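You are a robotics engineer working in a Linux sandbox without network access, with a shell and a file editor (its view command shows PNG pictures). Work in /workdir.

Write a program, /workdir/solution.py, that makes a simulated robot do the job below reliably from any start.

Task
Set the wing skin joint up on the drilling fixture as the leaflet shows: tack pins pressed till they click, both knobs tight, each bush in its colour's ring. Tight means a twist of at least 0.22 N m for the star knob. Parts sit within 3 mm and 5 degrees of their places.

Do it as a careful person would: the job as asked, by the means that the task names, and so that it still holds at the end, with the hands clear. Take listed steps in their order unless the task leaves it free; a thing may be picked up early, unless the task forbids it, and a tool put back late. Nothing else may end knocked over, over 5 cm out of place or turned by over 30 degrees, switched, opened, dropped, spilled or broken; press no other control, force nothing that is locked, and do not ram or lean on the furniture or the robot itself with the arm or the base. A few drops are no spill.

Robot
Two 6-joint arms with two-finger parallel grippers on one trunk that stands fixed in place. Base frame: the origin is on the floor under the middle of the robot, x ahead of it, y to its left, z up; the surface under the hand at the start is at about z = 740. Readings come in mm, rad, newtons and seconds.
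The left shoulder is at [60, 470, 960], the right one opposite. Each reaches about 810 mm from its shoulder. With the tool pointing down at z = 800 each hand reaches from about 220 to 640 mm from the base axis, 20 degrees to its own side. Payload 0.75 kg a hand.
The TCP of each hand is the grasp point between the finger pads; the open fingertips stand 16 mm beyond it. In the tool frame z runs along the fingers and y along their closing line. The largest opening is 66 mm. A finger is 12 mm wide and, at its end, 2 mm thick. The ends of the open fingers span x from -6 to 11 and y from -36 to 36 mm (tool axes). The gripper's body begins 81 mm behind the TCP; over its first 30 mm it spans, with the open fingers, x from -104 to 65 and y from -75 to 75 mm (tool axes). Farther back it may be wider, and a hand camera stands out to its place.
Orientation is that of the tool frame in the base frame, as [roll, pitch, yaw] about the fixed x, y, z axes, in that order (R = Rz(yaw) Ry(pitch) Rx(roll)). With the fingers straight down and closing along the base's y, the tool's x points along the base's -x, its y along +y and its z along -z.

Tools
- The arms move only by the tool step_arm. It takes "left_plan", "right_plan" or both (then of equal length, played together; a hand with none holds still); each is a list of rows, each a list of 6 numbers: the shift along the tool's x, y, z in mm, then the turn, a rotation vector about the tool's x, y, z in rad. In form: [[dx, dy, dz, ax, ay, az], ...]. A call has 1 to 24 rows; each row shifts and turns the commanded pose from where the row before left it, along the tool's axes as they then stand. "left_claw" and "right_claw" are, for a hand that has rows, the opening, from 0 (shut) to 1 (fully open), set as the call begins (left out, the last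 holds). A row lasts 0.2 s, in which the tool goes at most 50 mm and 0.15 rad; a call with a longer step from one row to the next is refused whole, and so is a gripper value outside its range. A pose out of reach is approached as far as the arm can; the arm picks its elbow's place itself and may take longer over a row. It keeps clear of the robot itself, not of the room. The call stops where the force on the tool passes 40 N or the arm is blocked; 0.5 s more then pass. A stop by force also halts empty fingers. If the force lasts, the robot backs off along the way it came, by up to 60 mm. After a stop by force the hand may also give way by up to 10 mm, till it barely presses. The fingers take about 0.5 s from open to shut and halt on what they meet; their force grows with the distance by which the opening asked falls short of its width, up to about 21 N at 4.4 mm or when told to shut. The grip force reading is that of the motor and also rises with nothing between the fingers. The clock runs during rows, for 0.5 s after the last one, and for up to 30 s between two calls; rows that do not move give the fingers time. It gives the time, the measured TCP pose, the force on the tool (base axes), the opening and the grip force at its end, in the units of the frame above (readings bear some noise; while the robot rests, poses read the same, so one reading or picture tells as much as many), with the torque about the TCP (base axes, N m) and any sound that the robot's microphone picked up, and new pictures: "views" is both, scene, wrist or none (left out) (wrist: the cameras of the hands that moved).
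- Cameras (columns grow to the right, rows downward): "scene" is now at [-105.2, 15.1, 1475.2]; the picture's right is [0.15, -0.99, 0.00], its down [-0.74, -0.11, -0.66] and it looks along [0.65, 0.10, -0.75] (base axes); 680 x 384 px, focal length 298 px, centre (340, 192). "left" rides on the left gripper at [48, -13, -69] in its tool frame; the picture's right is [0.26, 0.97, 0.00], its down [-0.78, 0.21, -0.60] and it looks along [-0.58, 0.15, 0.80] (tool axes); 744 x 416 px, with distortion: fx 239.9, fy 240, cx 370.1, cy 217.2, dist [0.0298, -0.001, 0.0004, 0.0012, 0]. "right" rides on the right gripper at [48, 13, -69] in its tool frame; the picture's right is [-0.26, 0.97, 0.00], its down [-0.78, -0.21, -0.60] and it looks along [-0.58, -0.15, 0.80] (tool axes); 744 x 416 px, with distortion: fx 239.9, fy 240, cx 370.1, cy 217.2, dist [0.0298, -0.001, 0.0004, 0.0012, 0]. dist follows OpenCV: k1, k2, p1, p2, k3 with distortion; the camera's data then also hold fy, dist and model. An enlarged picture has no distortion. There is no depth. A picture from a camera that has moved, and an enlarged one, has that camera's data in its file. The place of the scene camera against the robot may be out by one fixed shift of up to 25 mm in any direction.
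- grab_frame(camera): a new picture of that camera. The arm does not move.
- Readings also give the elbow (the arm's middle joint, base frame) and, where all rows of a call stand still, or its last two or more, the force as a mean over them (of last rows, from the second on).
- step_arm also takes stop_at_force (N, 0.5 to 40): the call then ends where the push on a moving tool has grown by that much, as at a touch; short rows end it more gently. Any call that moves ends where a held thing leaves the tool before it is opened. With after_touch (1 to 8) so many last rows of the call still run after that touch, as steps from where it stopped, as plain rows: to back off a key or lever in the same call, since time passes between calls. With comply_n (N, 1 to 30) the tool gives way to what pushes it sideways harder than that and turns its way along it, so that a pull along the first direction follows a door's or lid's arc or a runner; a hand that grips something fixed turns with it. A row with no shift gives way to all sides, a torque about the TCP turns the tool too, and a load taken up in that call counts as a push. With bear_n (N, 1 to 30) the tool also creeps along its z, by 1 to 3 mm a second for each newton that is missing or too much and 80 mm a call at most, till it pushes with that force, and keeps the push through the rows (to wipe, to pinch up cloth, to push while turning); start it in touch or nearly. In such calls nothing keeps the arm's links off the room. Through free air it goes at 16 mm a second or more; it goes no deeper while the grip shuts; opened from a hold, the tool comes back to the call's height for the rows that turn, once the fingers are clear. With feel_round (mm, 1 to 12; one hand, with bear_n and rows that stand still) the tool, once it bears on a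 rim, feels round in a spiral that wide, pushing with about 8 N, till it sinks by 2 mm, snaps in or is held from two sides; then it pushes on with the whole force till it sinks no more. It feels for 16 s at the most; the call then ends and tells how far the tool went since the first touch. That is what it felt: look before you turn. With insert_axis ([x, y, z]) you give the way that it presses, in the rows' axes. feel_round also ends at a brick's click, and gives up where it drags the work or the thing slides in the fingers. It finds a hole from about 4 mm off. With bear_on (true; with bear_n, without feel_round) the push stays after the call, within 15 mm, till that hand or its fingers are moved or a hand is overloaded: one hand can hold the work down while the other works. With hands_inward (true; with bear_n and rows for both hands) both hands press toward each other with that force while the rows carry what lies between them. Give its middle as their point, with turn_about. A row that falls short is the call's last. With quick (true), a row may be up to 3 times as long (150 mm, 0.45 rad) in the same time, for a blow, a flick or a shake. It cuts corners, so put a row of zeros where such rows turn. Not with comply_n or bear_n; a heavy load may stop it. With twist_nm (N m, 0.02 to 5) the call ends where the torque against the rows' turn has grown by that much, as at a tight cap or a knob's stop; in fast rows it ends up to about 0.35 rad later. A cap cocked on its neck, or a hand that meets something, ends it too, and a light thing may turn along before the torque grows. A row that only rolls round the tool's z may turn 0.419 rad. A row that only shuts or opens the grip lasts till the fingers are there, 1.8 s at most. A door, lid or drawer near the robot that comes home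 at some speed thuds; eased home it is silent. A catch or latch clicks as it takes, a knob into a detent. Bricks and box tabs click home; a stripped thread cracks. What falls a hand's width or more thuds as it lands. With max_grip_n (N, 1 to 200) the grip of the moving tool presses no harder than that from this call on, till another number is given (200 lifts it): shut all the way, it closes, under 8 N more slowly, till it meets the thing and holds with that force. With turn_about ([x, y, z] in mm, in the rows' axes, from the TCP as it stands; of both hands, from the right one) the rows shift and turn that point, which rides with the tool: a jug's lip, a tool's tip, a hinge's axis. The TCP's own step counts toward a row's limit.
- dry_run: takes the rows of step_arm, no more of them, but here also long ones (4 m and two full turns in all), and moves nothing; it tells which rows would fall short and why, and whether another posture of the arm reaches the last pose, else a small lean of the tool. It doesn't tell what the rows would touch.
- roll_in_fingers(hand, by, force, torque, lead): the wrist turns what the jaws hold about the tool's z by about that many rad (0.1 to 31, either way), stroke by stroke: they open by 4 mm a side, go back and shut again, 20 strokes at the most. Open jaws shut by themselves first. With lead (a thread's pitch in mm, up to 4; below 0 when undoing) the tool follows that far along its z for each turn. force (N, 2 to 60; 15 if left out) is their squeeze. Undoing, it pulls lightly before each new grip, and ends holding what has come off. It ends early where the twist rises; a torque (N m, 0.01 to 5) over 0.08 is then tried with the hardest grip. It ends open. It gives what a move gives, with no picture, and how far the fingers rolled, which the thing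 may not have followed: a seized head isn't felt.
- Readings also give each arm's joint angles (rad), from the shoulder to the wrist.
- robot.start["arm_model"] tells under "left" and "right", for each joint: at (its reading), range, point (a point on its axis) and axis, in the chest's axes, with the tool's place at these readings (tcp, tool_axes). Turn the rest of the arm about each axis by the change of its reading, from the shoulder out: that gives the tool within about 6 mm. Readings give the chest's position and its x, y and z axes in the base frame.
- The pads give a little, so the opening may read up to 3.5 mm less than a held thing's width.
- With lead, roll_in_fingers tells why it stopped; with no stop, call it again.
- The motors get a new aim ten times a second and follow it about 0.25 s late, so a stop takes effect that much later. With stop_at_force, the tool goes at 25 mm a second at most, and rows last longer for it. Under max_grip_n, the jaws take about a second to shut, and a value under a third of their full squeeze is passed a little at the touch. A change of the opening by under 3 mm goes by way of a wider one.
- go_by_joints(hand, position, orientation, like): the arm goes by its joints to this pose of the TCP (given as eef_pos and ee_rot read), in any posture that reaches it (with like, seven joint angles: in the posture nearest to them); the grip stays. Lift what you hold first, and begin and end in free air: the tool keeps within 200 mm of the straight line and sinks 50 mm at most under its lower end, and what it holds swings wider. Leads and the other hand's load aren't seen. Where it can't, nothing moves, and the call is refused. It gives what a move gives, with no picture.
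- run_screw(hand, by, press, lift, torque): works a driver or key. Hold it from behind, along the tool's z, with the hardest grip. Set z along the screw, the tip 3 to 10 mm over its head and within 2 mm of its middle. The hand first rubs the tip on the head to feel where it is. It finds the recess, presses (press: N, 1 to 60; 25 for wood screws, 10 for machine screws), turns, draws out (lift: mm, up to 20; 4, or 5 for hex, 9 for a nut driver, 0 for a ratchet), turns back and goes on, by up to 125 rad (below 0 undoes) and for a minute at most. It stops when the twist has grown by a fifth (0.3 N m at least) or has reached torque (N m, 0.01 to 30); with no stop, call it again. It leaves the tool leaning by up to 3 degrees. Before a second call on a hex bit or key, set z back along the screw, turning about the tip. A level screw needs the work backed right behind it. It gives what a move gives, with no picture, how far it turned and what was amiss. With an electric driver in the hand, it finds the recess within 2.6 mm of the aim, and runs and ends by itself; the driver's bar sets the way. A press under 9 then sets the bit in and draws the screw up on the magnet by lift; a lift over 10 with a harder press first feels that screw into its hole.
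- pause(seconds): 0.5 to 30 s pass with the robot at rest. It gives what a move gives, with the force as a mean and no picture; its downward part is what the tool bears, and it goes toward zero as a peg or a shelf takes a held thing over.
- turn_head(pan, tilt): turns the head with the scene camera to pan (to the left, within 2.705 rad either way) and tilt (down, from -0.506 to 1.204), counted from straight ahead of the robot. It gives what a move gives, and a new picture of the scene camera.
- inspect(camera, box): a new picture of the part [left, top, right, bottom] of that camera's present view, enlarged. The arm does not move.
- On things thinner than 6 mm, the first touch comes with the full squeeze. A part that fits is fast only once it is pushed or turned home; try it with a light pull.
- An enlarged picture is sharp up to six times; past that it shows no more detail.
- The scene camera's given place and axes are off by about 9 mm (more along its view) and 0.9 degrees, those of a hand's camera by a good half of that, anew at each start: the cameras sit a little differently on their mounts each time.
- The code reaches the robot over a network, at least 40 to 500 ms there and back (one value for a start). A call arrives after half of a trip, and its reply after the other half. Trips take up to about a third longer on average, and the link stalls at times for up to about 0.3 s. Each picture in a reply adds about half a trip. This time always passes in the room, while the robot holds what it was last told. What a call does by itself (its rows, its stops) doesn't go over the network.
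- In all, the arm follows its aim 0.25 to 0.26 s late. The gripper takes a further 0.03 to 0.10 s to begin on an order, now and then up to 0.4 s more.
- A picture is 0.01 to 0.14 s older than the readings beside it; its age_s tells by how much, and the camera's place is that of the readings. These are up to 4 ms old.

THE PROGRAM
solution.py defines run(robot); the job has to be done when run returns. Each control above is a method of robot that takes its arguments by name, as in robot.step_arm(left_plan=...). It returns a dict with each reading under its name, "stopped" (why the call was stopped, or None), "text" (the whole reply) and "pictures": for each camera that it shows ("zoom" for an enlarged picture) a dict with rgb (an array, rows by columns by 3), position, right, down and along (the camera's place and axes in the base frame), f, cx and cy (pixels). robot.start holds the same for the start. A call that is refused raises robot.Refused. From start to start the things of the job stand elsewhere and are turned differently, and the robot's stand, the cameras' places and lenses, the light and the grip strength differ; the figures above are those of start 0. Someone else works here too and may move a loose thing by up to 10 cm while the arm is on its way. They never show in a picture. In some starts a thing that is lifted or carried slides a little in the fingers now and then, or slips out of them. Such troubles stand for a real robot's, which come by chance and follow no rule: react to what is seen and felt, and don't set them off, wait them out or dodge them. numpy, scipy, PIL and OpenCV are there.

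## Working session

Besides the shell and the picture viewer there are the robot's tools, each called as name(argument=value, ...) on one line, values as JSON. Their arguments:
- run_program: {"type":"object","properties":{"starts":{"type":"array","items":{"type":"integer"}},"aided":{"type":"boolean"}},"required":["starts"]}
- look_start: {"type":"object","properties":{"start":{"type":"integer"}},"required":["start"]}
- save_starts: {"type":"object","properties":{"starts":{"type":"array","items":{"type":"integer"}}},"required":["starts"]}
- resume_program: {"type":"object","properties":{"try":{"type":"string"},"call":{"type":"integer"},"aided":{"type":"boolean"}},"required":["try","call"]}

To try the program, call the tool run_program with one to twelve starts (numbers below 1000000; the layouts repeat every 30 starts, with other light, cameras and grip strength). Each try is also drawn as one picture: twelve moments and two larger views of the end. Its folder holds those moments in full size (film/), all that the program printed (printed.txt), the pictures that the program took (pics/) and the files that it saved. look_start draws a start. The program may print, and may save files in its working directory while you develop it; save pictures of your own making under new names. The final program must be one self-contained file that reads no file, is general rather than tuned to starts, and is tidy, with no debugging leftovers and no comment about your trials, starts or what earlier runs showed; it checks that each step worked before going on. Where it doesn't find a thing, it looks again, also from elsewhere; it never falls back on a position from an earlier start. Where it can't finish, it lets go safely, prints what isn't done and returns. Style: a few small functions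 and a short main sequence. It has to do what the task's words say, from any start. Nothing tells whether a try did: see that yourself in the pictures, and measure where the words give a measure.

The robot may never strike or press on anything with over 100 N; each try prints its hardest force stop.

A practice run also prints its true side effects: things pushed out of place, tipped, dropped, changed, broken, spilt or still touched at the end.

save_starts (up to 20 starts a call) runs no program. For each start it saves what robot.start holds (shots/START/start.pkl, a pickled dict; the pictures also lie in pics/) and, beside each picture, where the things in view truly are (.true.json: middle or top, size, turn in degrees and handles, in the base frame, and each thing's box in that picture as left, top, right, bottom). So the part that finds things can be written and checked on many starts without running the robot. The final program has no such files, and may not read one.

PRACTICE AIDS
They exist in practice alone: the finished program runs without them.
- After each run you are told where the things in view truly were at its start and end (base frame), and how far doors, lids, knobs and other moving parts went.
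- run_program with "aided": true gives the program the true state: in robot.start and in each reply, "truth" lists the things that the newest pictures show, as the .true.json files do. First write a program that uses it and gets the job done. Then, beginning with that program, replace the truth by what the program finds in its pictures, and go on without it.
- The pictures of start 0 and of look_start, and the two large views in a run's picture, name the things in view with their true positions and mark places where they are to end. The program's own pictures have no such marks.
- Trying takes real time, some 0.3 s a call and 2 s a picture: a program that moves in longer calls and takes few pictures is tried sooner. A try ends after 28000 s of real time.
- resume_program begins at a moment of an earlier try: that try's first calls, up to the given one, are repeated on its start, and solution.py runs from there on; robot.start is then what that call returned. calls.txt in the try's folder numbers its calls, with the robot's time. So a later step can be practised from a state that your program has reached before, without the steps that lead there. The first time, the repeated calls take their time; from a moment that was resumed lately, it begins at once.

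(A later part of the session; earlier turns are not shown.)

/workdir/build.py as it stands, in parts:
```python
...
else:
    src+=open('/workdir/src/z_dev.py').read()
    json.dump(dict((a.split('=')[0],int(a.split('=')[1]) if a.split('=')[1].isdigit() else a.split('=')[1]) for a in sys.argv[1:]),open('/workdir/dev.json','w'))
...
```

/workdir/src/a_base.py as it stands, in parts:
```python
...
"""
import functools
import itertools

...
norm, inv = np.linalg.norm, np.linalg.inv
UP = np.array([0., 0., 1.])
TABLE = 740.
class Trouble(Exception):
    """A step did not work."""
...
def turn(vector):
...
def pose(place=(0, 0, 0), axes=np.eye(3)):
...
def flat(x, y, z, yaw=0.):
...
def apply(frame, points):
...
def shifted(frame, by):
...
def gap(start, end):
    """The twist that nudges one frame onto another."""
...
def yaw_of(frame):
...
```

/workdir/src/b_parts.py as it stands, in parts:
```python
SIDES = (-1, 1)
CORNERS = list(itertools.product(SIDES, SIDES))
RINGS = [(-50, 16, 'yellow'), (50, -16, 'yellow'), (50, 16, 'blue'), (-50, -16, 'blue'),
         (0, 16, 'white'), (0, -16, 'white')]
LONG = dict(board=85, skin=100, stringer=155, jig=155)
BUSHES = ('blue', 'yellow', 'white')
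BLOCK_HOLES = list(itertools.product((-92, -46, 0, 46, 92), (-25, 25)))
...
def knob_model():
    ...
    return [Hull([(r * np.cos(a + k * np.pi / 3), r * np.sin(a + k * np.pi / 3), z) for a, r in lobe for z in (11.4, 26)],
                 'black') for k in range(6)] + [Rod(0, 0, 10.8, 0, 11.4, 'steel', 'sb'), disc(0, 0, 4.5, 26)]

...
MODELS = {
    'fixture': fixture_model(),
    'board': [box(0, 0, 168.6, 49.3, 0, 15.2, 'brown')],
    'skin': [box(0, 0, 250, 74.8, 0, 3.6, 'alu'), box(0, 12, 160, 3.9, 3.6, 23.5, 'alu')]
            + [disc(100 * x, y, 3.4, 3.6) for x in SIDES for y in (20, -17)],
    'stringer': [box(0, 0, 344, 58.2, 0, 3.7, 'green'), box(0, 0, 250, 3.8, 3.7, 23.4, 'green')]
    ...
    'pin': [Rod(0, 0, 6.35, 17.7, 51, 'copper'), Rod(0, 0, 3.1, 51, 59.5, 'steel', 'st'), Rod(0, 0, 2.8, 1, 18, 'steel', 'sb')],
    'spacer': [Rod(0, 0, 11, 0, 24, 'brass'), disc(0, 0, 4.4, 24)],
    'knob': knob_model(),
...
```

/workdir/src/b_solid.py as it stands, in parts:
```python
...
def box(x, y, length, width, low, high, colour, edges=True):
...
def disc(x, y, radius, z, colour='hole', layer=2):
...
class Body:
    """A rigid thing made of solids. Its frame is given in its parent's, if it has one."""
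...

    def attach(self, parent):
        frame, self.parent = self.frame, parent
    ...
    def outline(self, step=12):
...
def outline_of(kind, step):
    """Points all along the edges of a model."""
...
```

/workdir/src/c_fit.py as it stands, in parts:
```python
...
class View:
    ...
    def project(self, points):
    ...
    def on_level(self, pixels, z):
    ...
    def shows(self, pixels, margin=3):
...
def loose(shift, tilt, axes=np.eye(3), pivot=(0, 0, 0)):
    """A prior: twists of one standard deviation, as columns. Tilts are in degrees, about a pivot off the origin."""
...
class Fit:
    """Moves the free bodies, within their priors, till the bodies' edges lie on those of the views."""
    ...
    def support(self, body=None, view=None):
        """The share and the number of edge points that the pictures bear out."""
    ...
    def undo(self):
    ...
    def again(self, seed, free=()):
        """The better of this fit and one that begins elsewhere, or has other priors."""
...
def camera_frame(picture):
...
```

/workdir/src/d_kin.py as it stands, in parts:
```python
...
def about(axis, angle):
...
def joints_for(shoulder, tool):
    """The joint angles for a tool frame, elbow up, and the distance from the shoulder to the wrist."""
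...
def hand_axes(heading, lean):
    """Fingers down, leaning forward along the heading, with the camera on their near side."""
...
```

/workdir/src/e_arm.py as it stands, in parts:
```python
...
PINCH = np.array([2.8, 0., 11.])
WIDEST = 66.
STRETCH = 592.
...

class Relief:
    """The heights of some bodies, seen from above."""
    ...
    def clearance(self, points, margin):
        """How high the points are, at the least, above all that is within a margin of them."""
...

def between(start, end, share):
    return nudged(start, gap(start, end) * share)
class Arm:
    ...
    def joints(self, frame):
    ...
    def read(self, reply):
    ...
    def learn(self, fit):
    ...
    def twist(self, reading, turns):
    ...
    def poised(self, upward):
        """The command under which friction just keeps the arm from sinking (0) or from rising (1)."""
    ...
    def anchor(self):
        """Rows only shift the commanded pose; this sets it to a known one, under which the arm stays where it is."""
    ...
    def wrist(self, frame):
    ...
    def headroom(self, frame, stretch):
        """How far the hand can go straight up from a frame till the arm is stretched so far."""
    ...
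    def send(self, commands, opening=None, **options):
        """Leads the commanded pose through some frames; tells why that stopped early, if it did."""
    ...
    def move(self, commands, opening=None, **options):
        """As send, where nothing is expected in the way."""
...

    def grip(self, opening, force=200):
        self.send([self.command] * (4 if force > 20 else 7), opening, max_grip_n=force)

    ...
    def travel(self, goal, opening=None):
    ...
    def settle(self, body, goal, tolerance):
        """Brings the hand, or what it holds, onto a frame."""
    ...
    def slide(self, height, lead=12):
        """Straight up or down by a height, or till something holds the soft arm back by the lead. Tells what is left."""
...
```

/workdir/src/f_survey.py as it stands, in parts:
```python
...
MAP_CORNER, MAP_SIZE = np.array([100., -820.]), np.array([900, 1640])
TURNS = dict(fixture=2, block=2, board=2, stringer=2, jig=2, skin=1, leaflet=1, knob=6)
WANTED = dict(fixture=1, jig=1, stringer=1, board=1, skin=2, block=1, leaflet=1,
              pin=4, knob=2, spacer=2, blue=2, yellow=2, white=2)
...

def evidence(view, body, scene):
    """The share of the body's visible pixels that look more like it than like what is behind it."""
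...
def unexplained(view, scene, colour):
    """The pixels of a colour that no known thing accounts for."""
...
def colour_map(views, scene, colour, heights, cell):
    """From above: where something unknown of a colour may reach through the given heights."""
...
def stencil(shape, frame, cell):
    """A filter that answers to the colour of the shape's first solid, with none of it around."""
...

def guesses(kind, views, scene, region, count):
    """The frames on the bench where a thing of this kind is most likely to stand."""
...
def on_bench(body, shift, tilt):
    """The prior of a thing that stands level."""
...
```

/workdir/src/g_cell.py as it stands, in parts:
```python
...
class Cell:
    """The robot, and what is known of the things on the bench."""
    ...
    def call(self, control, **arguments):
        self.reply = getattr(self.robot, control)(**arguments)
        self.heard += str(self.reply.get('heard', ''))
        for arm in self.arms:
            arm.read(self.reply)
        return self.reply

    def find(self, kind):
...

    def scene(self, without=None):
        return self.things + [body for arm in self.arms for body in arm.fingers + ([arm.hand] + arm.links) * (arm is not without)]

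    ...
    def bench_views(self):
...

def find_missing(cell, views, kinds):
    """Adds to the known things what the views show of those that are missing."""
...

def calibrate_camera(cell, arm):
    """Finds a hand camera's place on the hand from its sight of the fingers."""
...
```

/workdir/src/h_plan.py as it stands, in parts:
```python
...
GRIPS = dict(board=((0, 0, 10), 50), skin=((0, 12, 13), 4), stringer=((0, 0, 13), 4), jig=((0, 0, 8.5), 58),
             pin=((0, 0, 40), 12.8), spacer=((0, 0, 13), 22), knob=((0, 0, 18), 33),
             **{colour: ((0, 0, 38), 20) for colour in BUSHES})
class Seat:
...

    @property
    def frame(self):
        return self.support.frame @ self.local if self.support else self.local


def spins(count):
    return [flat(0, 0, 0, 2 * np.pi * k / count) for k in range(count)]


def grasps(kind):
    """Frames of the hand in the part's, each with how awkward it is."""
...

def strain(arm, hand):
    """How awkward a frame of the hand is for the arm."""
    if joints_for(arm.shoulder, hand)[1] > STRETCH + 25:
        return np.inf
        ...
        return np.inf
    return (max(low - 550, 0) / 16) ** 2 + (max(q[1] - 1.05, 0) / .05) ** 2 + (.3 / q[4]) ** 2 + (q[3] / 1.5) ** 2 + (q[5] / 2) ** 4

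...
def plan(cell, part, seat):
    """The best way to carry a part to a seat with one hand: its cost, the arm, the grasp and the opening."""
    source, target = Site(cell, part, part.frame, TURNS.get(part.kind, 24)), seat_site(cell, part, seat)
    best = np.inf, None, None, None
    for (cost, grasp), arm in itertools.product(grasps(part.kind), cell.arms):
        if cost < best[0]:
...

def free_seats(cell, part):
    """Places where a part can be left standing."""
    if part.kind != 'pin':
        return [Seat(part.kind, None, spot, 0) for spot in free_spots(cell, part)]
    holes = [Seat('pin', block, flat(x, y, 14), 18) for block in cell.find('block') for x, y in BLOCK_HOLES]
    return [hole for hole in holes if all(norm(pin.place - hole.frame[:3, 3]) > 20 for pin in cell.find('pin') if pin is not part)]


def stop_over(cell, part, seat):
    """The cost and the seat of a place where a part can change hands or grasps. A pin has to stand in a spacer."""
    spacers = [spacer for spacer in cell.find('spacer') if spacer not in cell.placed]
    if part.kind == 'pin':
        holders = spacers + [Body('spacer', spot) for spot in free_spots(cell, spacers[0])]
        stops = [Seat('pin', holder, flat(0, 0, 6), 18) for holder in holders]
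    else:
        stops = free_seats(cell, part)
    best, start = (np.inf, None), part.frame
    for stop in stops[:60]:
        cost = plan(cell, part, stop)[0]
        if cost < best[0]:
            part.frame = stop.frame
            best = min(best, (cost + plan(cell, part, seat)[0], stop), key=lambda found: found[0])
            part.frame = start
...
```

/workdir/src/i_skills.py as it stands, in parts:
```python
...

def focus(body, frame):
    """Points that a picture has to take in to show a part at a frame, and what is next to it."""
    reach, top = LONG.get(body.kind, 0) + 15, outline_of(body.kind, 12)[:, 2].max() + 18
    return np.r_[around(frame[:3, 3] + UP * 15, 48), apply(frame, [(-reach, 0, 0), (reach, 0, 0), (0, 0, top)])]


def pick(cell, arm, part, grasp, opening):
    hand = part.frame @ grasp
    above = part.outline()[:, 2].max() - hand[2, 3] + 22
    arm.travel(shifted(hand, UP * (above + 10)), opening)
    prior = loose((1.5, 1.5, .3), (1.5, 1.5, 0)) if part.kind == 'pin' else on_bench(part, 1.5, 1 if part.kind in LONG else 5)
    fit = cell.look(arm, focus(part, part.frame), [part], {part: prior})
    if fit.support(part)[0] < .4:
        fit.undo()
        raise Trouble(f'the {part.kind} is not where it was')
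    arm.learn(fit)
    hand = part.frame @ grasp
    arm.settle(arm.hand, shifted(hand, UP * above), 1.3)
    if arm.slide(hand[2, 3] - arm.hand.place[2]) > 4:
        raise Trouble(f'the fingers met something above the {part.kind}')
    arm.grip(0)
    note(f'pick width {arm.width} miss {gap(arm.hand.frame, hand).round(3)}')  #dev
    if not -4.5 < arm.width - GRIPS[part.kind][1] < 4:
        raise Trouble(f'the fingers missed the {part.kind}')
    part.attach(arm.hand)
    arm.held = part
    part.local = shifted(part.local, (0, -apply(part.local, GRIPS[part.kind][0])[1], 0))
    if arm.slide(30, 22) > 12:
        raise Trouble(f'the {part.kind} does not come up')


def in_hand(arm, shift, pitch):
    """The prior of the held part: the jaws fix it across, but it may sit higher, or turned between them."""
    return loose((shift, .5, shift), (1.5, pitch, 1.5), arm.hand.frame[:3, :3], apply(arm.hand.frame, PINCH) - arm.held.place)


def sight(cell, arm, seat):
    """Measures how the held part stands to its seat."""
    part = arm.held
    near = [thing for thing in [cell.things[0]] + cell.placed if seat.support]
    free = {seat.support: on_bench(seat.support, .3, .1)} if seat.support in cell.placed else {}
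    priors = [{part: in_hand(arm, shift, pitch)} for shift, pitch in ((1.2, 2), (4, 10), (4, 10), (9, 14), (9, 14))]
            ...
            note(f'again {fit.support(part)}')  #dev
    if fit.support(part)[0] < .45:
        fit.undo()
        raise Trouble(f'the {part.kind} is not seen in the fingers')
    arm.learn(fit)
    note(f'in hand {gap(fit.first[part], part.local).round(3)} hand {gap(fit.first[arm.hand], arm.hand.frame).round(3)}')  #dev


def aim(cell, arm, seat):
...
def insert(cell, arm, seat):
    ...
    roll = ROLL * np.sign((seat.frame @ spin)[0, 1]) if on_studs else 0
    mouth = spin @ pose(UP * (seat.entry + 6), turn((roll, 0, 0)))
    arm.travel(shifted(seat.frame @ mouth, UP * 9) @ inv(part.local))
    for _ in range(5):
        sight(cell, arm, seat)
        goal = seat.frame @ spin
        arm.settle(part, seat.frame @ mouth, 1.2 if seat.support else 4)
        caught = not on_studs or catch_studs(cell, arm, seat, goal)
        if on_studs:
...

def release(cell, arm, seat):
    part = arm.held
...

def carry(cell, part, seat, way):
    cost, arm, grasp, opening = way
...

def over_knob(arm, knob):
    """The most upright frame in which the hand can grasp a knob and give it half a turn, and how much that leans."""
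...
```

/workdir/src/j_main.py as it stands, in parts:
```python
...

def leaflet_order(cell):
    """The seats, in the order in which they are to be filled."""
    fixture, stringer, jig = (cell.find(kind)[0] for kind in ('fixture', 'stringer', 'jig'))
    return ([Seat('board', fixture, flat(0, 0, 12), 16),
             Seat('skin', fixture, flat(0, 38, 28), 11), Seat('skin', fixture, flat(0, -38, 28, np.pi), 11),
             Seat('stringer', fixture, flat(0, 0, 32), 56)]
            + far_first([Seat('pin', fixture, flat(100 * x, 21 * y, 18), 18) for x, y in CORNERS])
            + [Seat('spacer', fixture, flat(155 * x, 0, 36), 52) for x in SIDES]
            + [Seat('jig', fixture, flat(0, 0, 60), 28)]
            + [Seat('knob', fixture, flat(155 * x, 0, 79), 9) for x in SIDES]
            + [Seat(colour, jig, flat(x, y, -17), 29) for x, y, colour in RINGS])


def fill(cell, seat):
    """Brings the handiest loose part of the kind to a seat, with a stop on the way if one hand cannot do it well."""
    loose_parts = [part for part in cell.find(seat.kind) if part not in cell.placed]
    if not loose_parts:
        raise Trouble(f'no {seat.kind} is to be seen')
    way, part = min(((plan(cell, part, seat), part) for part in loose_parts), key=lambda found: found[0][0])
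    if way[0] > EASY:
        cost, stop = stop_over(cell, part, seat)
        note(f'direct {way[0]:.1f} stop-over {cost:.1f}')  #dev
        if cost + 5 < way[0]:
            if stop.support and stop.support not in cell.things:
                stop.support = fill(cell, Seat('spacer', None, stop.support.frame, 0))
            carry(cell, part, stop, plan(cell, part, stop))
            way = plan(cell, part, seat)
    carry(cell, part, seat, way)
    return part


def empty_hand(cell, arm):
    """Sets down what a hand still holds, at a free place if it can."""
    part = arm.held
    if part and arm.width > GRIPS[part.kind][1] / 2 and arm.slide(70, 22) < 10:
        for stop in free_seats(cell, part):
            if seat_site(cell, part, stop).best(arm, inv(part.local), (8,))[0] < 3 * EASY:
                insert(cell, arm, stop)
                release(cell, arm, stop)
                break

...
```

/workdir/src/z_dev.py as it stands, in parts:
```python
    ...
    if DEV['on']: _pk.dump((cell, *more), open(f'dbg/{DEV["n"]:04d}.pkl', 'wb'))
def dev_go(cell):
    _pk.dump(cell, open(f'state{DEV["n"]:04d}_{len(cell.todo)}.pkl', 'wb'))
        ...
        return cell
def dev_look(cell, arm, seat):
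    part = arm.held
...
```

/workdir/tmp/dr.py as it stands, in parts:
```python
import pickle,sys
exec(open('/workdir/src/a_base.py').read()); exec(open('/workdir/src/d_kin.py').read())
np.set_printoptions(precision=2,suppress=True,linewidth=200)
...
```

View /workdir/tmp/a.jpg

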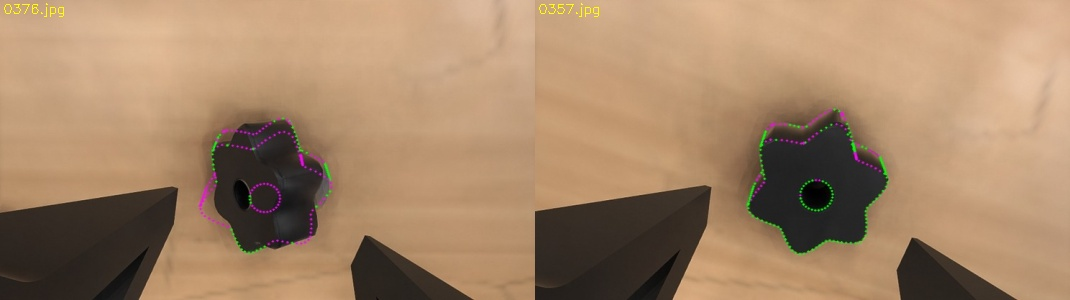

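```bash
cd /workdir && mkdir -p old/v4 && cp src/* old/v4/ && python - <<'E'
exec(open('/workdir/tmp/ed.py').read())
sub('a_base.py',"import functools\n","import contextlib\nimport functools\n")
sub('b_solid.py',"""    def attach(self""","""    @property
    def middle(self):
        return apply(self.frame, outline_of(self.kind, 12).mean(0))

    @property
    def upright(self):
        return self.frame[2, 2] > .85

    def attach(self""")
sub('b_parts.py',"disc(0, 0, 4.4, 24)]","disc(0, 0, 4.4, 24), disc(0, 0, 4.4, 0)]")
sub('b_parts.py',"disc(0, 0, 4.5, 26)]","disc(0, 0, 4.5, 26), disc(0, 0, 3.4, 0)]")
# relief moves to the survey part
s=open('src/e_arm.py').read(); i=s.index('class Relief'); j=s.index('def between'); relief=s[i:j]; open('src/e_arm.py','w').write(s[:i]+s[j:])
sub('f_survey.py',"def evidence(",relief+"def evidence(")
sub('f_survey.py',"WANTED =","TUMBLES = dict(spacer=[np.pi / 2], pin=[np.pi / 2], knob=[np.pi / 2, np.pi], **{colour: [1.48, np.pi] for colour in BUSHES})\nWANTED =")
span('f_survey.py','def guesses(',None,'''def guesses(kind, views, scene, region):
    """The frames on the bench where a thing of this kind is most likely to stand."""
    shape = [box(0, 20, 426, 40, -1, 0, 'print')] if kind == 'leaflet' else MODELS[kind]
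    main = shape[0]
    cell = 4 if main.reach > 50 else 2
    seen = colour_map(views, scene, main.colour, np.percentile(main.points[:, 2], (0, 100)), cell)
    yaws = np.arange(0, 2 * np.pi / TURNS[kind], .1 if cell > 2 else .26) if kind in TURNS else [0.]
    if kind == 'leaflet':
        yaws = -np.pi / 2 + np.arange(-.5, .5, .03)
    scores = np.array([cv2.filter2D(seen, -1, stencil(shape, flat(0, 0, 0, yaw), cell),
                                    borderType=cv2.BORDER_CONSTANT) for yaw in yaws])
    best, frames = np.ascontiguousarray(scores.max(0)), []
    places = MAP_CORNER + cell * np.stack(np.indices(best.shape)[::-1], -1)
    best[((places < region[0]) | (places > region[1])).any(-1)] = 0
    while len(frames) < (14 if kind in TUMBLES else 3) and best.max() > .15:
        at = np.unravel_index(best.argmax(), best.shape)
        frames.append(flat(*places[at], TABLE, yaws[scores[:, at[0], at[1]].argmax()]))
        best[norm(places - places[at], axis=-1) < max(14, main.reach / 4)] = 0
    return frames


def patches(kind, views, scene, region):
    """Places in line with the largest unexplained patches of a small part's colour, each with its camera's place."""
    found = []
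    for view in views:
        mask = cv2.morphologyEx(unexplained(view, scene, MODELS[kind][0].colour), cv2.MORPH_OPEN, np.ones((3, 3)))
        _, _, stats, pixels = cv2.connectedComponentsWithStats(mask.astype(np.uint8))
        for count, place in zip(stats[1:, -1], view.on_level(pixels, TABLE + 10)[1:]):
            area = count * (norm(place - view.camera.place) / view.f) ** 2
            if 40 < area < 2000 and ((place[:2] > region[0]) & (place[:2] < region[1])).all():
                found.append((area, place, view.camera.place))
    return [patch[1:] for patch in sorted(found, key=lambda patch: -patch[0])[:6]]


def postures(kind, tilt, count=12):
    """Frames of a small part tipped over by a tilt, in all headings, with the middle of its colour at the origin."""
    middle = np.mean([solid.middle for solid in MODELS[kind] if solid.colour == MODELS[kind][0].colour], axis=0)
    headings = np.arange(count) * 2 * np.pi / count if np.sin(tilt) > .5 else (0, .35, .7) if kind == 'knob' else (0,)
    return [pose(axes=about('z', heading) @ about('y', tilt) @ about('z', np.pi / 6)) @ pose(-middle) for heading in headings]


def grounded(kind, frame, eye, relief):
    """The frames along a line of sight at which a thing rests on what is below it."""
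    points = apply(frame, outline_of(kind, 12))
    middle = points.mean(0)
    shifts = np.outer(np.arange(-20, 130), (eye - middle) / (eye - middle)[2])
    room = relief.clearance(middle + (points - middle) * (.7, .7, 1) + shifts[:, None], 0)
    return [shifted(frame, shift) for shift in shifts[(-.5 < room) & (room <= .5)]]


def resting(body, shift, turning):
    """The prior of a thing at rest: it is level if it stands on the bench, and elsewhere it may lean."""
    leans = not body.upright or abs(body.place[2] - TABLE) > 2
    return loose((shift, shift, leans * .8), (2 * leans, 2 * leans, turning * (body.kind in TURNS or not body.upright)),
                 pivot=body.middle - body.place)


def coverage(body, views, scene):
    """How well, from 0 to 1, the colours in the views speak for a body."""
    share, count = np.transpose([evidence(view, body, scene) for view in views])
    return share @ count / (count.sum() + 10)


def likeness(body, views, scene, prior):
    """Fits a body to the views; tells from 0 to 1 how well they show it there."""
    views = [view for view in views if view.shows(view.project(body.place), -60)]
    if not views:
        return 0.
    return Fit(views, [body], scene + [body] * (body not in scene), {body: prior}).support()[0] * coverage(body, views, scene)
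''')
span('g_cell.py','def find_missing','def calibrate_camera','''def candidates(cell, kind, views, fallen):
    """Groups of frames that a missing thing may have, each group at one spot."""
    relief, middle = Relief(cell.things, cell=2.), cell.things[0].place[1] if cell.things else 0
    region = np.array([(250, middle - 630), (860, middle + 630)])
    if kind == 'pin':
        yield from ([seat.frame] for seat in free_seats(cell, Body('pin')))
    if fallen and kind in TUMBLES:
        for place, eye in patches(kind, views, cell.scene(), region):
            yield [frame for tilt in [0] * (kind != 'pin') + TUMBLES[kind] for posture in postures(kind, tilt)
                   for frame in grounded(kind, shifted(posture, place), eye, relief)]
    elif kind != 'pin':
        for guess in guesses(kind, views, cell.scene(), region):
            frames = [guess] if kind in ('leaflet', 'fixture') else grounded(kind, guess, cell.eye.place, relief)
            yield [frame @ spin for frame in frames for spin in spins(1 + (kind == 'skin')) if fallen or frame[2, 3] < TABLE + 2]


def search_for(cell, kind, views, fallen):
    """The likeliest thing of a kind that is not yet known, and how like it the views are."""
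    best, scene = (0., None), cell.scene()
    for frames in filter(None, candidates(cell, kind, views, fallen)):
        bodies, sights = [Body(kind, frame) for frame in frames], views
        if len(bodies) > 4:
            sights = views[3:] + [cell.view(around(bodies[0].middle, 60))]
            bodies = sorted(bodies, key=lambda body: -coverage(body, sights, scene))[:9]
        for body in bodies:
            shift = 12 if kind == 'leaflet' else 1 if kind == 'pin' and body.upright else 4
            score = likeness(body, sights, scene, resting(body, shift, 10 if kind in TUMBLES else 2.5))
            if fallen: note(f'  maybe {score:.2f} {body.middle.round()} {body.frame[:3, 2].round(2)}')  #dev
            if all(norm(other.middle - body.middle) > 11 for other in cell.things if other.kind in TUMBLES):
                best = max(best, (score, body), key=lambda found: found[0])
        if best[0] > .55:
            break
    return best


def find_missing(cell, views, kinds, fallen=False):
    """Adds to the known things what the views show of those that are missing."""
    for kind in kinds:
        while len(cell.find(kind)) < WANTED[kind]:
            score, body = search_for(cell, kind, views, fallen)
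            note(f'find {kind} {score:.2f} {body and (body.middle.round(1), body.frame[:3, 2].round(2))}')  #dev
            if score < .3:
                break
            cell.things.append(body)


def look_from_above(cell, kind):
    """Looks through the hands' cameras for a thing that the head's does not show."""
    fixture, views = cell.things[0], cell.bench_views()
    for arm in cell.arms[::-1]:
        for x, y in ((-40, 200), (60, 400)):
            spot = fixture.place + (x, y * arm.side, 0)
            arm.travel(pose(spot + (-60, 0, 280), hand_axes(-.3 * arm.side, 0)), WIDEST)
            fit = cell.look(arm, around(spot, 250), cell.things)
            arm.learn(fit)
            fit.views[0].camera = Body('camera', arm.camera.frame)
            known = len(cell.things)
            find_missing(cell, views + fit.views, [kind], True)
            if len(cell.things) > known:
                return
        park(cell, arm)


def survey(cell):
    """Finds everything on the bench; the parts' known sizes correct the head camera's tilt and height."""
    cell.lens = cell.call('turn_head', pan=0, tilt=.88)['pictures']['scene']
    cell.eye.frame = camera_frame(cell.lens)
    views = cell.bench_views()
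    for kinds in (['fixture'], list(WANTED)[:6]):
        find_missing(cell, views, kinds)
        if not cell.find('fixture'):
            raise Trouble('no fixture is to be seen')
        Fit(views, cell.things, cell.scene(), {cell.eye: loose((0, 0, 12), (.8, .8, 0)),
                                              **{thing: resting(thing, 10, 1) for thing in cell.things}},
            2 if len(kinds) == 1 else 0)
    find_missing(cell, views, WANTED)


''')
sub('g_cell.py',"""        self.reply = getattr(self.robot, control)(**arguments)
""","""        try:
            self.reply = getattr(self.robot, control)(**arguments)
        except self.robot.Refused as refusal:
            raise Trouble(f'{control} was refused: {refusal}') from None
""")
sub('g_cell.py',"""    def scene(self""","""    def loose_parts(self, kind):
        return [thing for thing in self.find(kind) if thing not in self.placed]

    def scene(self""")
sub('g_cell.py',"""def scene(self, without=None):
        return self.things + [body for arm in self.arms for body in arm.fingers + ([arm.hand] + arm.links) * (arm is not without)]""","""def scene(self):
        return self.things + [body for arm in self.arms for body in arm.fingers + [arm.hand] + arm.links]""")
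# planning
sub('h_plan.py',"knob=((0, 0, 18), 33)","knob=((0, 0, 18), 37)")
span('h_plan.py','def grasps(','def strain(','''def grasps(kind, fallen):
    """Frames of the hand in the part's, each with how awkward it is."""
    if fallen:
        for lean, roll, back in itertools.product((90, 45, 50, 40, 55, 60, 70, 135, 130, 140, 120), (0, np.pi), (0, 3)):
            axes = hand_axes(0, np.radians(lean)) @ about('z', roll)
            yield back + 2 * (lean != 90), pose(GRIPS[kind][0], axes) @ pose(-PINCH - UP * back)
        return
    for heading in (0, np.pi)[:1 + (kind == 'skin')]:
        for back in (0, 15, 30, 45) if kind == 'skin' else (0,):
            for lean in np.radians(np.arange(0, 56, 5)):
                place = np.add(GRIPS[kind][0], (-back * np.cos(heading), 0, 0))
                yield (lean / .5) ** 2 + (back / 10) ** 2, pose(place, hand_axes(heading, lean)) @ pose(-PINCH)


''')
sub('h_plan.py',"    if joints_for(arm.shoulder, hand)[1] > STRETCH + 25:","    if hand[2, 2] > -.4 or abs(hand[2, 1]) > .2 or norm(arm.wrist(hand)) > STRETCH + 25:")
sub('h_plan.py',"    return (max(low - 550, 0) / 16) ** 2 + (max(q[1] - 1.05, 0) / .05) ** 2 + (.3 / q[4]) ** 2 + (q[3] / 1.5) ** 2 + (q[5] / 2) ** 4",
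"    return ((max(low - 550, 0) / 16) ** 2 + (max(q[1] - 1.05, 0) / .05) ** 2 + (.3 / q[4]) ** 2 + (q[3] / 1.5) ** 2\n            + (q[5] / 2) ** 4 + (hand[2, 1] / .12) ** 2)")
sub('h_plan.py',"    source, target = Site(cell, part, part.frame, TURNS.get(part.kind, 24)), seat_site(cell, part, seat)","    source = Site(cell, part, part.frame, TURNS.get(part.kind, 24) if part.upright else 24)\n    target = seat_site(cell, part, seat)")
sub('h_plan.py',"grasps(part.kind), cell.arms)","grasps(part.kind, not part.upright), cell.arms)")
span('h_plan.py','def free_seats(',None,'''def free_seats(cell, part):
    """Places where a part can be left standing. A pin has to stand in a spacer or in its block."""
    if part.kind != 'pin':
        return [Seat(part.kind, None, spot, 0) for spot in free_spots(cell, part)]
    holes = ([Seat('pin', spacer, flat(0, 0, 6), 18) for spacer in cell.loose_parts('spacer') if spacer.upright]
             + [Seat('pin', block, flat(x, y, 14), 18) for block in cell.find('block') for x, y in BLOCK_HOLES])
    return [hole for hole in holes if all(norm(pin.place - hole.frame[:3, 3]) > 20 for pin in cell.find('pin') if pin is not part)]


def stop_over(cell, part, stops, seat=None):
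    """The best of some stops for a part, on its way to a seat if one is given, with the cost of the whole way."""
    best, start = (np.inf, None), part.frame
    for stop in stops[:60]:
        cost = plan(cell, part, stop)[0]
        if cost < best[0]:
            part.frame = stop.frame
            best = min(best, (cost + (plan(cell, part, seat)[0] if seat else 0), stop), key=lambda found: found[0])
            part.frame = start
        if best[0] < EASY * (1 if part.upright else 1.7):
            break
    return best
''')
# skills
span('i_skills.py','def focus(','def in_hand(','''def focus(body, frame):
    """Points that a picture has to take in to show a part at a frame, and what is next to it."""
    reach, top = LONG.get(body.kind, 0) + 15, outline_of(body.kind, 12)[:, 2].max() + 18
    return np.r_[around(apply(frame, UP * 15), 48), apply(frame, [(-reach, 0, 0), (reach, 0, 0), (0, 0, top)])]


def pick(cell, arm, part, grasp, opening):
    hand = part.frame @ grasp
    above = part.outline()[:, 2].max() - hand[2, 3] + 22
    arm.travel(shifted(hand, UP * (above + 10)), opening)
    fit = cell.look(arm, focus(part, part.frame), [part], {part: resting(part, 1.5, 1 if part.kind in LONG else 5)})
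    for seed in (1, 2):
        if fit.support()[0] < .55:
            fit = fit.again(seed, {part: resting(part, 3, 2 if part.kind in LONG else 10)})
    if fit.support()[0] < .45:
        fit.undo()
        cell.things.remove(part)
        raise Trouble(f'the {part.kind} is not where it was')
    arm.learn(fit)
    hand = part.frame @ grasp
    arm.settle(arm.hand, shifted(hand, UP * above), 1.3)
    if arm.slide(hand[2, 3] - arm.hand.place[2]) > 4:
        raise Trouble(f'the fingers met something above the {part.kind}')
    arm.grip(0)
    note(f'pick width {arm.width} miss {gap(arm.hand.frame, hand).round(3)}')  #dev
    if not arm.grips(part):
        raise Trouble(f'the fingers missed the {part.kind}')
    part.attach(arm.hand)
    arm.held = part
    part.local = shifted(part.local, (0, -apply(part.local, GRIPS[part.kind][0])[1], 0))
    if arm.slide(30, 22) > 12:
        raise Trouble(f'the {part.kind} does not come up')


''')
span('i_skills.py','def in_hand(','def sight(','''def in_hand(arm, shift, pitch):
    """The prior of the held part: the jaws fix it across, but it may sit higher, or turned between them."""
    prior = loose((shift, .5, shift), (1.5, pitch, 1.5), arm.hand.frame[:3, :3], apply(arm.hand.frame, PINCH) - arm.held.place)
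    return np.c_[prior, loose(0, (0, 0, pitch * 1.5 * (arm.held.kind == 'knob')), arm.held.frame[:3, :3])]


''')
sub('i_skills.py',"free = {seat.support: on_bench(seat.support, .3, .1)}","free = {seat.support: loose((.3, .3, 0), (0, 0, .1))}")
sub('i_skills.py',"""    if fit.support(part)[0] < .45:
        fit.undo()
        raise Trouble(f'the {part.kind} is not seen in the fingers')
    arm.learn(fit)
""","""    if fit.support(part)[0] < .45:
        fit.undo()
        if seat.support:
            raise Trouble(f'the {part.kind} is not seen in the fingers')
        return
    arm.learn(fit)
""")
sub('i_skills.py',"""    mouth = spin @ pose(UP * (seat.entry + 6), turn((roll, 0, 0)))
    arm.travel(shifted(seat.frame @ mouth, UP * 9) @ inv(part.local))
    for _ in range(5):
        sight(cell, arm, seat)
        goal = seat.frame @ spin
        arm.settle(part, seat.frame @ mouth, 1.2 if seat.support else 4)
""","""    rolled = spin @ pose(axes=turn((roll, 0, 0)))
    arm.travel(shifted(seat.frame @ rolled, UP * (seat.entry + 15)) @ inv(part.local))
    for _ in range(5):
        sight(cell, arm, seat)
        goal = seat.frame @ spin
        arm.settle(part, shifted(seat.frame @ rolled, UP * (seat.entry + 6)), 1.2 if seat.support else 4)
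        if not seat.support:
            arm.slide(-heights(part, goal).mean() - 9)
            return
""")
span('i_skills.py','def release(','def carry(','''def nearest_spin(part, seat):
    return min((seat.frame @ spin for spin in spins(TURNS[part.kind] if part.kind in LONG else 72)),
               key=lambda frame: norm(gap(frame, part.frame)[3:]))


def seated(part, seat):
    miss = misses(part, nearest_spin(part, seat))
    return part.upright and norm(miss[:, :2], axis=1).max() < 3.2 and np.abs(miss[:, 2]).max() < 2.6


def release(cell, arm, seat):
    """Lets go, draws the hand up and looks whether the part has stayed in its seat."""
    part, arm.held = arm.held, None
    part.attach(None)
    arm.move([arm.poised(.4)] * 2)
    arm.grip(arm.width + 9)
    part.frame = nearest_spin(part, seat)
    arm.slide(part.outline()[:, 2].max() - arm.hand.place[2] + 32, 40)
    fit = cell.look(arm, focus(part, part.frame), [part, cell.things[0]] + cell.placed,
                    {part: loose(1.5, 1 if part.kind in LONG else 3)}, from_head=bool(seat.support))
    note(f'released {part.kind} {fit.support(part)[0]:.2f} off {gap(fit.first[part], part.frame).round(3)}')  #dev
    arm.learn(fit)
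    if seat.support and 'snap' not in cell.heard and not (fit.support(part)[0] > .35 and seated(part, seat)):
        raise Trouble(f'the {part.kind} has not stayed in its seat')
    part.local = fit.first[part]


''')
span('i_skills.py','def over_knob(',None,'''# ---------------------------------------------------------------- the knobs

HALF_PITCH = .625
THREAD = 7.


def over_knob(arm, knob):
    """The most upright frame in which the hand can grasp a knob and give it half a turn, and how much that leans."""
    x, y, _ = knob.place - arm.shoulder
    for lean in np.arange(0, .3, .02):
        hand = pose(knob.place + UP * 21, hand_axes(np.arctan2(y, x), lean)) @ pose(-PINCH * UP)
        if arm.headroom(hand, 597) > 15:
            return lean, hand @ flat(0, 0, 0, (yaw_of(hand) - yaw_of(knob.frame)) % (np.pi / 3) - 2 * np.pi / 3)
    return np.inf, None


def knob_height(cell, arm, knob, seat):
    """Measures how far a knob on its stud is above the jig."""
    others = [thing for thing in [cell.things[0]] + cell.placed if thing is not knob]
    fit = cell.look(arm, focus(knob, knob.frame), [knob] + others, {knob: loose((.4, .4, 1.5), (.5, .5, 18))}, from_head=True)
    for seed in range(1, 5):
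        if fit.support(knob)[0] < .55:
            fit = fit.again(seed)
    if fit.support(knob)[0] < .45:
        fit.undo()
        raise Trouble('the knob is not seen on its stud')
    arm.learn(fit)
    note(f'@ knob {(knob.place - seat.frame[:3, 3] + UP * 7).round(1)} {fit.support(knob)[0]:.2f} hand {(apply(arm.hand.frame, PINCH * UP) - knob.place).round(1)}')  #dev
    return knob.place[2] - seat.frame[2, 3] + THREAD


def stroke(arm, knob, slowly):
    """Gives the knob half a turn at most; tells whether the twist stopped it while it was squarely in the fingers."""
    arm.grip(0)
    first, place = arm.joints(arm.reading)[5], arm.hand.place
    stopped = arm.roll(np.pi, 72 if slowly else 23, twist_nm=TWIST)
    turned = arm.joints(arm.reading)[5] - first
    square = arm.grips(knob) and norm((arm.hand.place - place)[:2]) < 5
    note(f'@ stroke {slowly} turned {turned:.2f} w {arm.width} moved {(arm.hand.place - place).round(1)} M {arm.cell.reply[arm.name + "_wrist_torque"][2]} {stopped and stopped[-90:-42]}')  #dev
    arm.grip(58)
    knob.frame = knob.frame @ flat(0, 0, -HALF_PITCH * turned / np.pi, -turned)
    arm.roll(-turned if stopped else -np.pi)
    return 'tight' if square and stopped and 'twist' in stopped else 'turned' if square and not stopped else 'slipped'


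def tighten(cell, knob, seat):
    """Runs a knob down, and turns it slowly until two new grips in a row meet the full twist."""
    arm = min(cell.arms, key=lambda arm: over_knob(arm, knob)[0])
    if over_knob(arm, knob)[1] is None:
        raise Trouble('the knob cannot be turned')
    park(cell, cell.arms[arm.side > 0])
    note(f'==== tighten lean {over_knob(arm, knob)[0]}')  #dev
    arm.travel(shifted(over_knob(arm, knob)[1], UP * 26), 58)
    height, tight = knob_height(cell, arm, knob, seat), 0
    for _ in range(9):
        hand = over_knob(arm, knob)[1]
        arm.settle(arm.hand, shifted(hand, UP * 14), 1.3)
        arm.slide(hand[2, 3] - arm.hand.place[2])
        for count in range(5):
            slowly = height - count * HALF_PITCH < 1.5
            outcome = stroke(arm, knob, slowly)
            if outcome != 'turned':
                break
        arm.slide(22, 30)
        height = knob_height(cell, arm, knob, seat)
        tight = tight + 1 if outcome == 'tight' and height < 1.3 else 0
        if tight == 2:
            return
    raise Trouble('the knob does not get tight')
''')
sub('i_skills.py',"THREAD = 7.\n","THREAD = 7.\nTWIST = .3\n")
sub('e_arm.py',"""    def grip(self, opening, force=200):
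        self.send([self.command] * (4 if force > 20 else 7), opening, max_grip_n=force)""","""    def grip(self, opening):
        self.send([self.command] * 4, opening)

    def grips(self, part):
        return abs(self.width - GRIPS[part.kind][1]) < min(4.5, GRIPS[part.kind][1] / 2)""")
span('j_main.py','def leaflet_order(',None,'''def leaflet_order(cell):
    """The seats, in the order in which they are to be filled."""
    fixture, jig = cell.things[0], Body('jig', cell.things[0].frame @ flat(0, 0, 60))
    yield Seat('board', fixture, flat(0, 0, 12), 16)
    yield from [Seat('skin', fixture, flat(0, 38, 28), 11), Seat('skin', fixture, flat(0, -38, 28, np.pi), 11)]
    yield Seat('stringer', fixture, flat(0, 0, 32), 56)
    yield from far_first([Seat('pin', fixture, flat(100 * x, 21 * y, 18), 18) for x, y in CORNERS])
    yield from [Seat('spacer', fixture, flat(155 * x, 0, 36), 52) for x in SIDES]
    yield Seat('jig', fixture, flat(0, 0, 60), 28)
    yield from [Seat('knob', fixture, flat(155 * x, 0, 72 + THREAD), 9) for x in SIDES]
    yield from [Seat(colour, jig, flat(x, y, -17), 29) for x, y, colour in RINGS]


def stand_up(cell, part):
    """Stands a fallen part up again, or else lays it so that this can be done next."""
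    stands = free_seats(cell, part)[:12]
    cost, stop = stop_over(cell, part, stands)
    if cost > 3 * EASY:
        lying = [shifted(posture, -UP * apply(posture, outline_of(part.kind, 12))[:, 2].min())
                 for posture in postures(part.kind, TUMBLES[part.kind][0], 8)]
        stops = [Seat(part.kind, None, spot @ posture, 0) for spot in free_spots(cell, Body('knob'))[:12:2] for posture in lying]
        stop = min((cost, stop), stop_over(cell, part, stops, stands[0]), key=lambda found: found[0])[1]
    if not stop:
        raise Trouble(f'the fallen {part.kind} cannot be grasped')
    carry(cell, part, stop, plan(cell, part, stop))


def choose(cell, seat):
    """The part for a seat: one that has gone astray, or else the handiest."""
    if not cell.loose_parts(seat.kind):
        look_from_above(cell, seat.kind)
    parts = cell.loose_parts(seat.kind)
    astray = [part for part in parts if not part.upright or (np.abs(apply(inv(cell.things[0].frame), part.place)[:2]) < (185, 85)).all()]
    if not parts:
        raise Trouble(f'no {seat.kind} is to be seen')
    return astray[0] if astray else min(parts, key=lambda part: plan(cell, part, seat)[0])


def fill(cell, seat):
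    """Brings a part to a seat, with a stop on the way if one hand cannot do it well."""
    part = choose(cell, seat)
    if seated(part, seat):
        return part
    for _ in range(3):
        if not part.upright:
            stand_up(cell, part)
    way = plan(cell, part, seat)
    if way[0] > EASY:
        stops = free_seats(cell, part)
        if part.kind == 'pin' and cell.loose_parts('spacer'):
            stops = [stop for stop in stops if stop.support.kind == 'spacer']
            stops += [Seat('pin', Body('spacer', spot), flat(0, 0, 6), 18) for spot in free_spots(cell, Body('spacer'))]
        cost, stop = stop_over(cell, part, stops, seat)
        note(f'direct {way[0]:.1f} stop-over {cost:.1f}')  #dev
        if cost + 5 < way[0]:
            if stop.support and stop.support not in cell.things:
                stop.support = fill(cell, Seat('spacer', None, stop.support.frame, 0))
            carry(cell, part, stop, plan(cell, part, stop))
            way = plan(cell, part, seat)
    carry(cell, part, seat, way)
    return part


def empty_hand(cell, arm):
    """Sets down what a hand still holds at a free place, unless it is stuck where it is; then opens the hand."""
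    part = arm.held
    with contextlib.suppress(Trouble):
        if part and arm.grips(part) and arm.slide(70, 22) < 10:
            for stop in free_seats(cell, part):
                if seat_site(cell, part, stop, 5).best(arm, inv(part.local), (6,))[0] < 3 * EASY:
                    insert(cell, arm, stop)
                    release(cell, arm, stop)
                    break
    if arm.held:
        arm.held = None
        part.attach(None)
        if not arm.grips(part):
            cell.things.remove(part)
    if norm(arm.hand.place - arm.home[:3, 3]) > 60:
        arm.send([arm.poised(.4)] * 4, arm.width + 10)
        arm.slide(40, 30)


def clear_hands(cell):
    for arm in cell.arms * 2:
        with contextlib.suppress(Trouble):
            empty_hand(cell, arm)
            park(cell, arm)


def review(cell):
    """Finds anew where the loose parts are."""
    views = cell.bench_views()
    for thing in cell.things[1:]:
        if thing not in cell.placed:
            frame = thing.frame  #dev
            score = likeness(thing, views, cell.scene(), resting(thing, 1.5, 1))
            note(f'check {thing.kind} {score:.2f} {gap(frame, thing.frame)[:3].round(1)}')  #dev
            if score < .3:
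                cell.things.remove(thing)
    find_missing(cell, views, WANTED, True)


def persist(cell, step, *arguments):
    """Does a step; after a mishap it clears the hands, looks again and tries anew."""
    for _ in range(6):
        try:
            return step(cell, *arguments)
        except Trouble as trouble:
            note(f'!! {trouble}')  #dev
            last = trouble
            clear_hands(cell)
            review(cell)
    raise last


def prepare(cell):
    for arm in cell.arms:
        arm.anchor()
        arm.travel(arm.home)
        calibrate_camera(cell, arm)
    survey(cell)
    for arm in cell.arms[::-1]:
        persist(cell, calibrate_arm, arm)
        park(cell, arm)


def run(robot):
    robot = dev_start(robot)  #dev
    cell, todo = Cell(robot), None
    try:
        prepare(cell)
        todo = list(leaflet_order(cell))
        todo = [seat for seat in todo if seat.kind in DEV['cfg'].get('only', seat.kind)]  #dev
        while todo:
            dev_go(cell, todo)  #dev
            seat = todo[0]
            cell.placed.append(persist(cell, fill, seat))
            if seat.kind == 'knob':
                persist(cell, tighten, cell.placed[-1], seat)
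            todo.pop(0)
    except Trouble as trouble:
        print(f'Not done: {", ".join(seat.kind for seat in todo) if todo else "the whole job"} ({trouble}).')
    clear_hands(cell)
''')
sub('j_main.py',"    fixture, jig = cell.things[0], Body('jig', cell.things[0].frame @ flat(0, 0, 60))\n","    fixture = cell.things[0]\n")
sub('j_main.py',"Seat(colour, jig, flat(x, y, -17), 29)","Seat(colour, fixture, flat(x, y, 43), 29)")
span('z_dev.py','def dev_go','def dev_look','''def dev_go(cell, todo):
    _pk.dump(cell, open(f'state{DEV["n"]:04d}_{len(todo)}.pkl', 'wb'))
''')
E
grep -n "on_bench\|search_bench" src/[a-j]_*.py; python build.py; ls shots; ls shots/12/pics; python -c "
import json;d=json.load(open('/workdir/shots/12/pics/'+[f for f in __import__('os').listdir('/workdir/shots/12/pics') if 'true' in f][0]));print(str(d)[:600])"
```

```text
0
1
10
11
12
13
14
15
16
17
18
19
2
3
4
5
6
7
8
9
000_left.json
000_left.png
000_left.true.json
000_right.json
000_right.png
000_right.true.json
000_scene.json
000_scene.png
000_scene.true.json
{'time_s': 0.0, 'things': [{'name': 'backing board', 'centre': [296.0, 386.0, 748.0], 'size': [169.0, 50.0, 16.0], 'yaw': -90.0, 'tilt': 0, 'foot_top_z': [740.0, 756.0], 'box': [248, 139, 296, 160]}, {'name': 'skin panel', 'centre': [616.0, 327.0, 752.0], 'size': [250.0, 75.0, 24.0], 'yaw': -15.0, 'tilt': 0, 'foot_top_z': [740.0, 764.0], 'box': [288, 69, 333, 114]}, {'name': 'skin panel', 'centre': [445.0, 562.0, 752.0], 'size': [250.0, 75.0, 24.0], 'yaw': 67.0, 'tilt': 0, 'foot_top_z': [740.0, 764.0], 'box': [216, 94, 273, 132]}, {'name': 'primed splice stringer', 'centre': [376.0, 116.0, 752
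```

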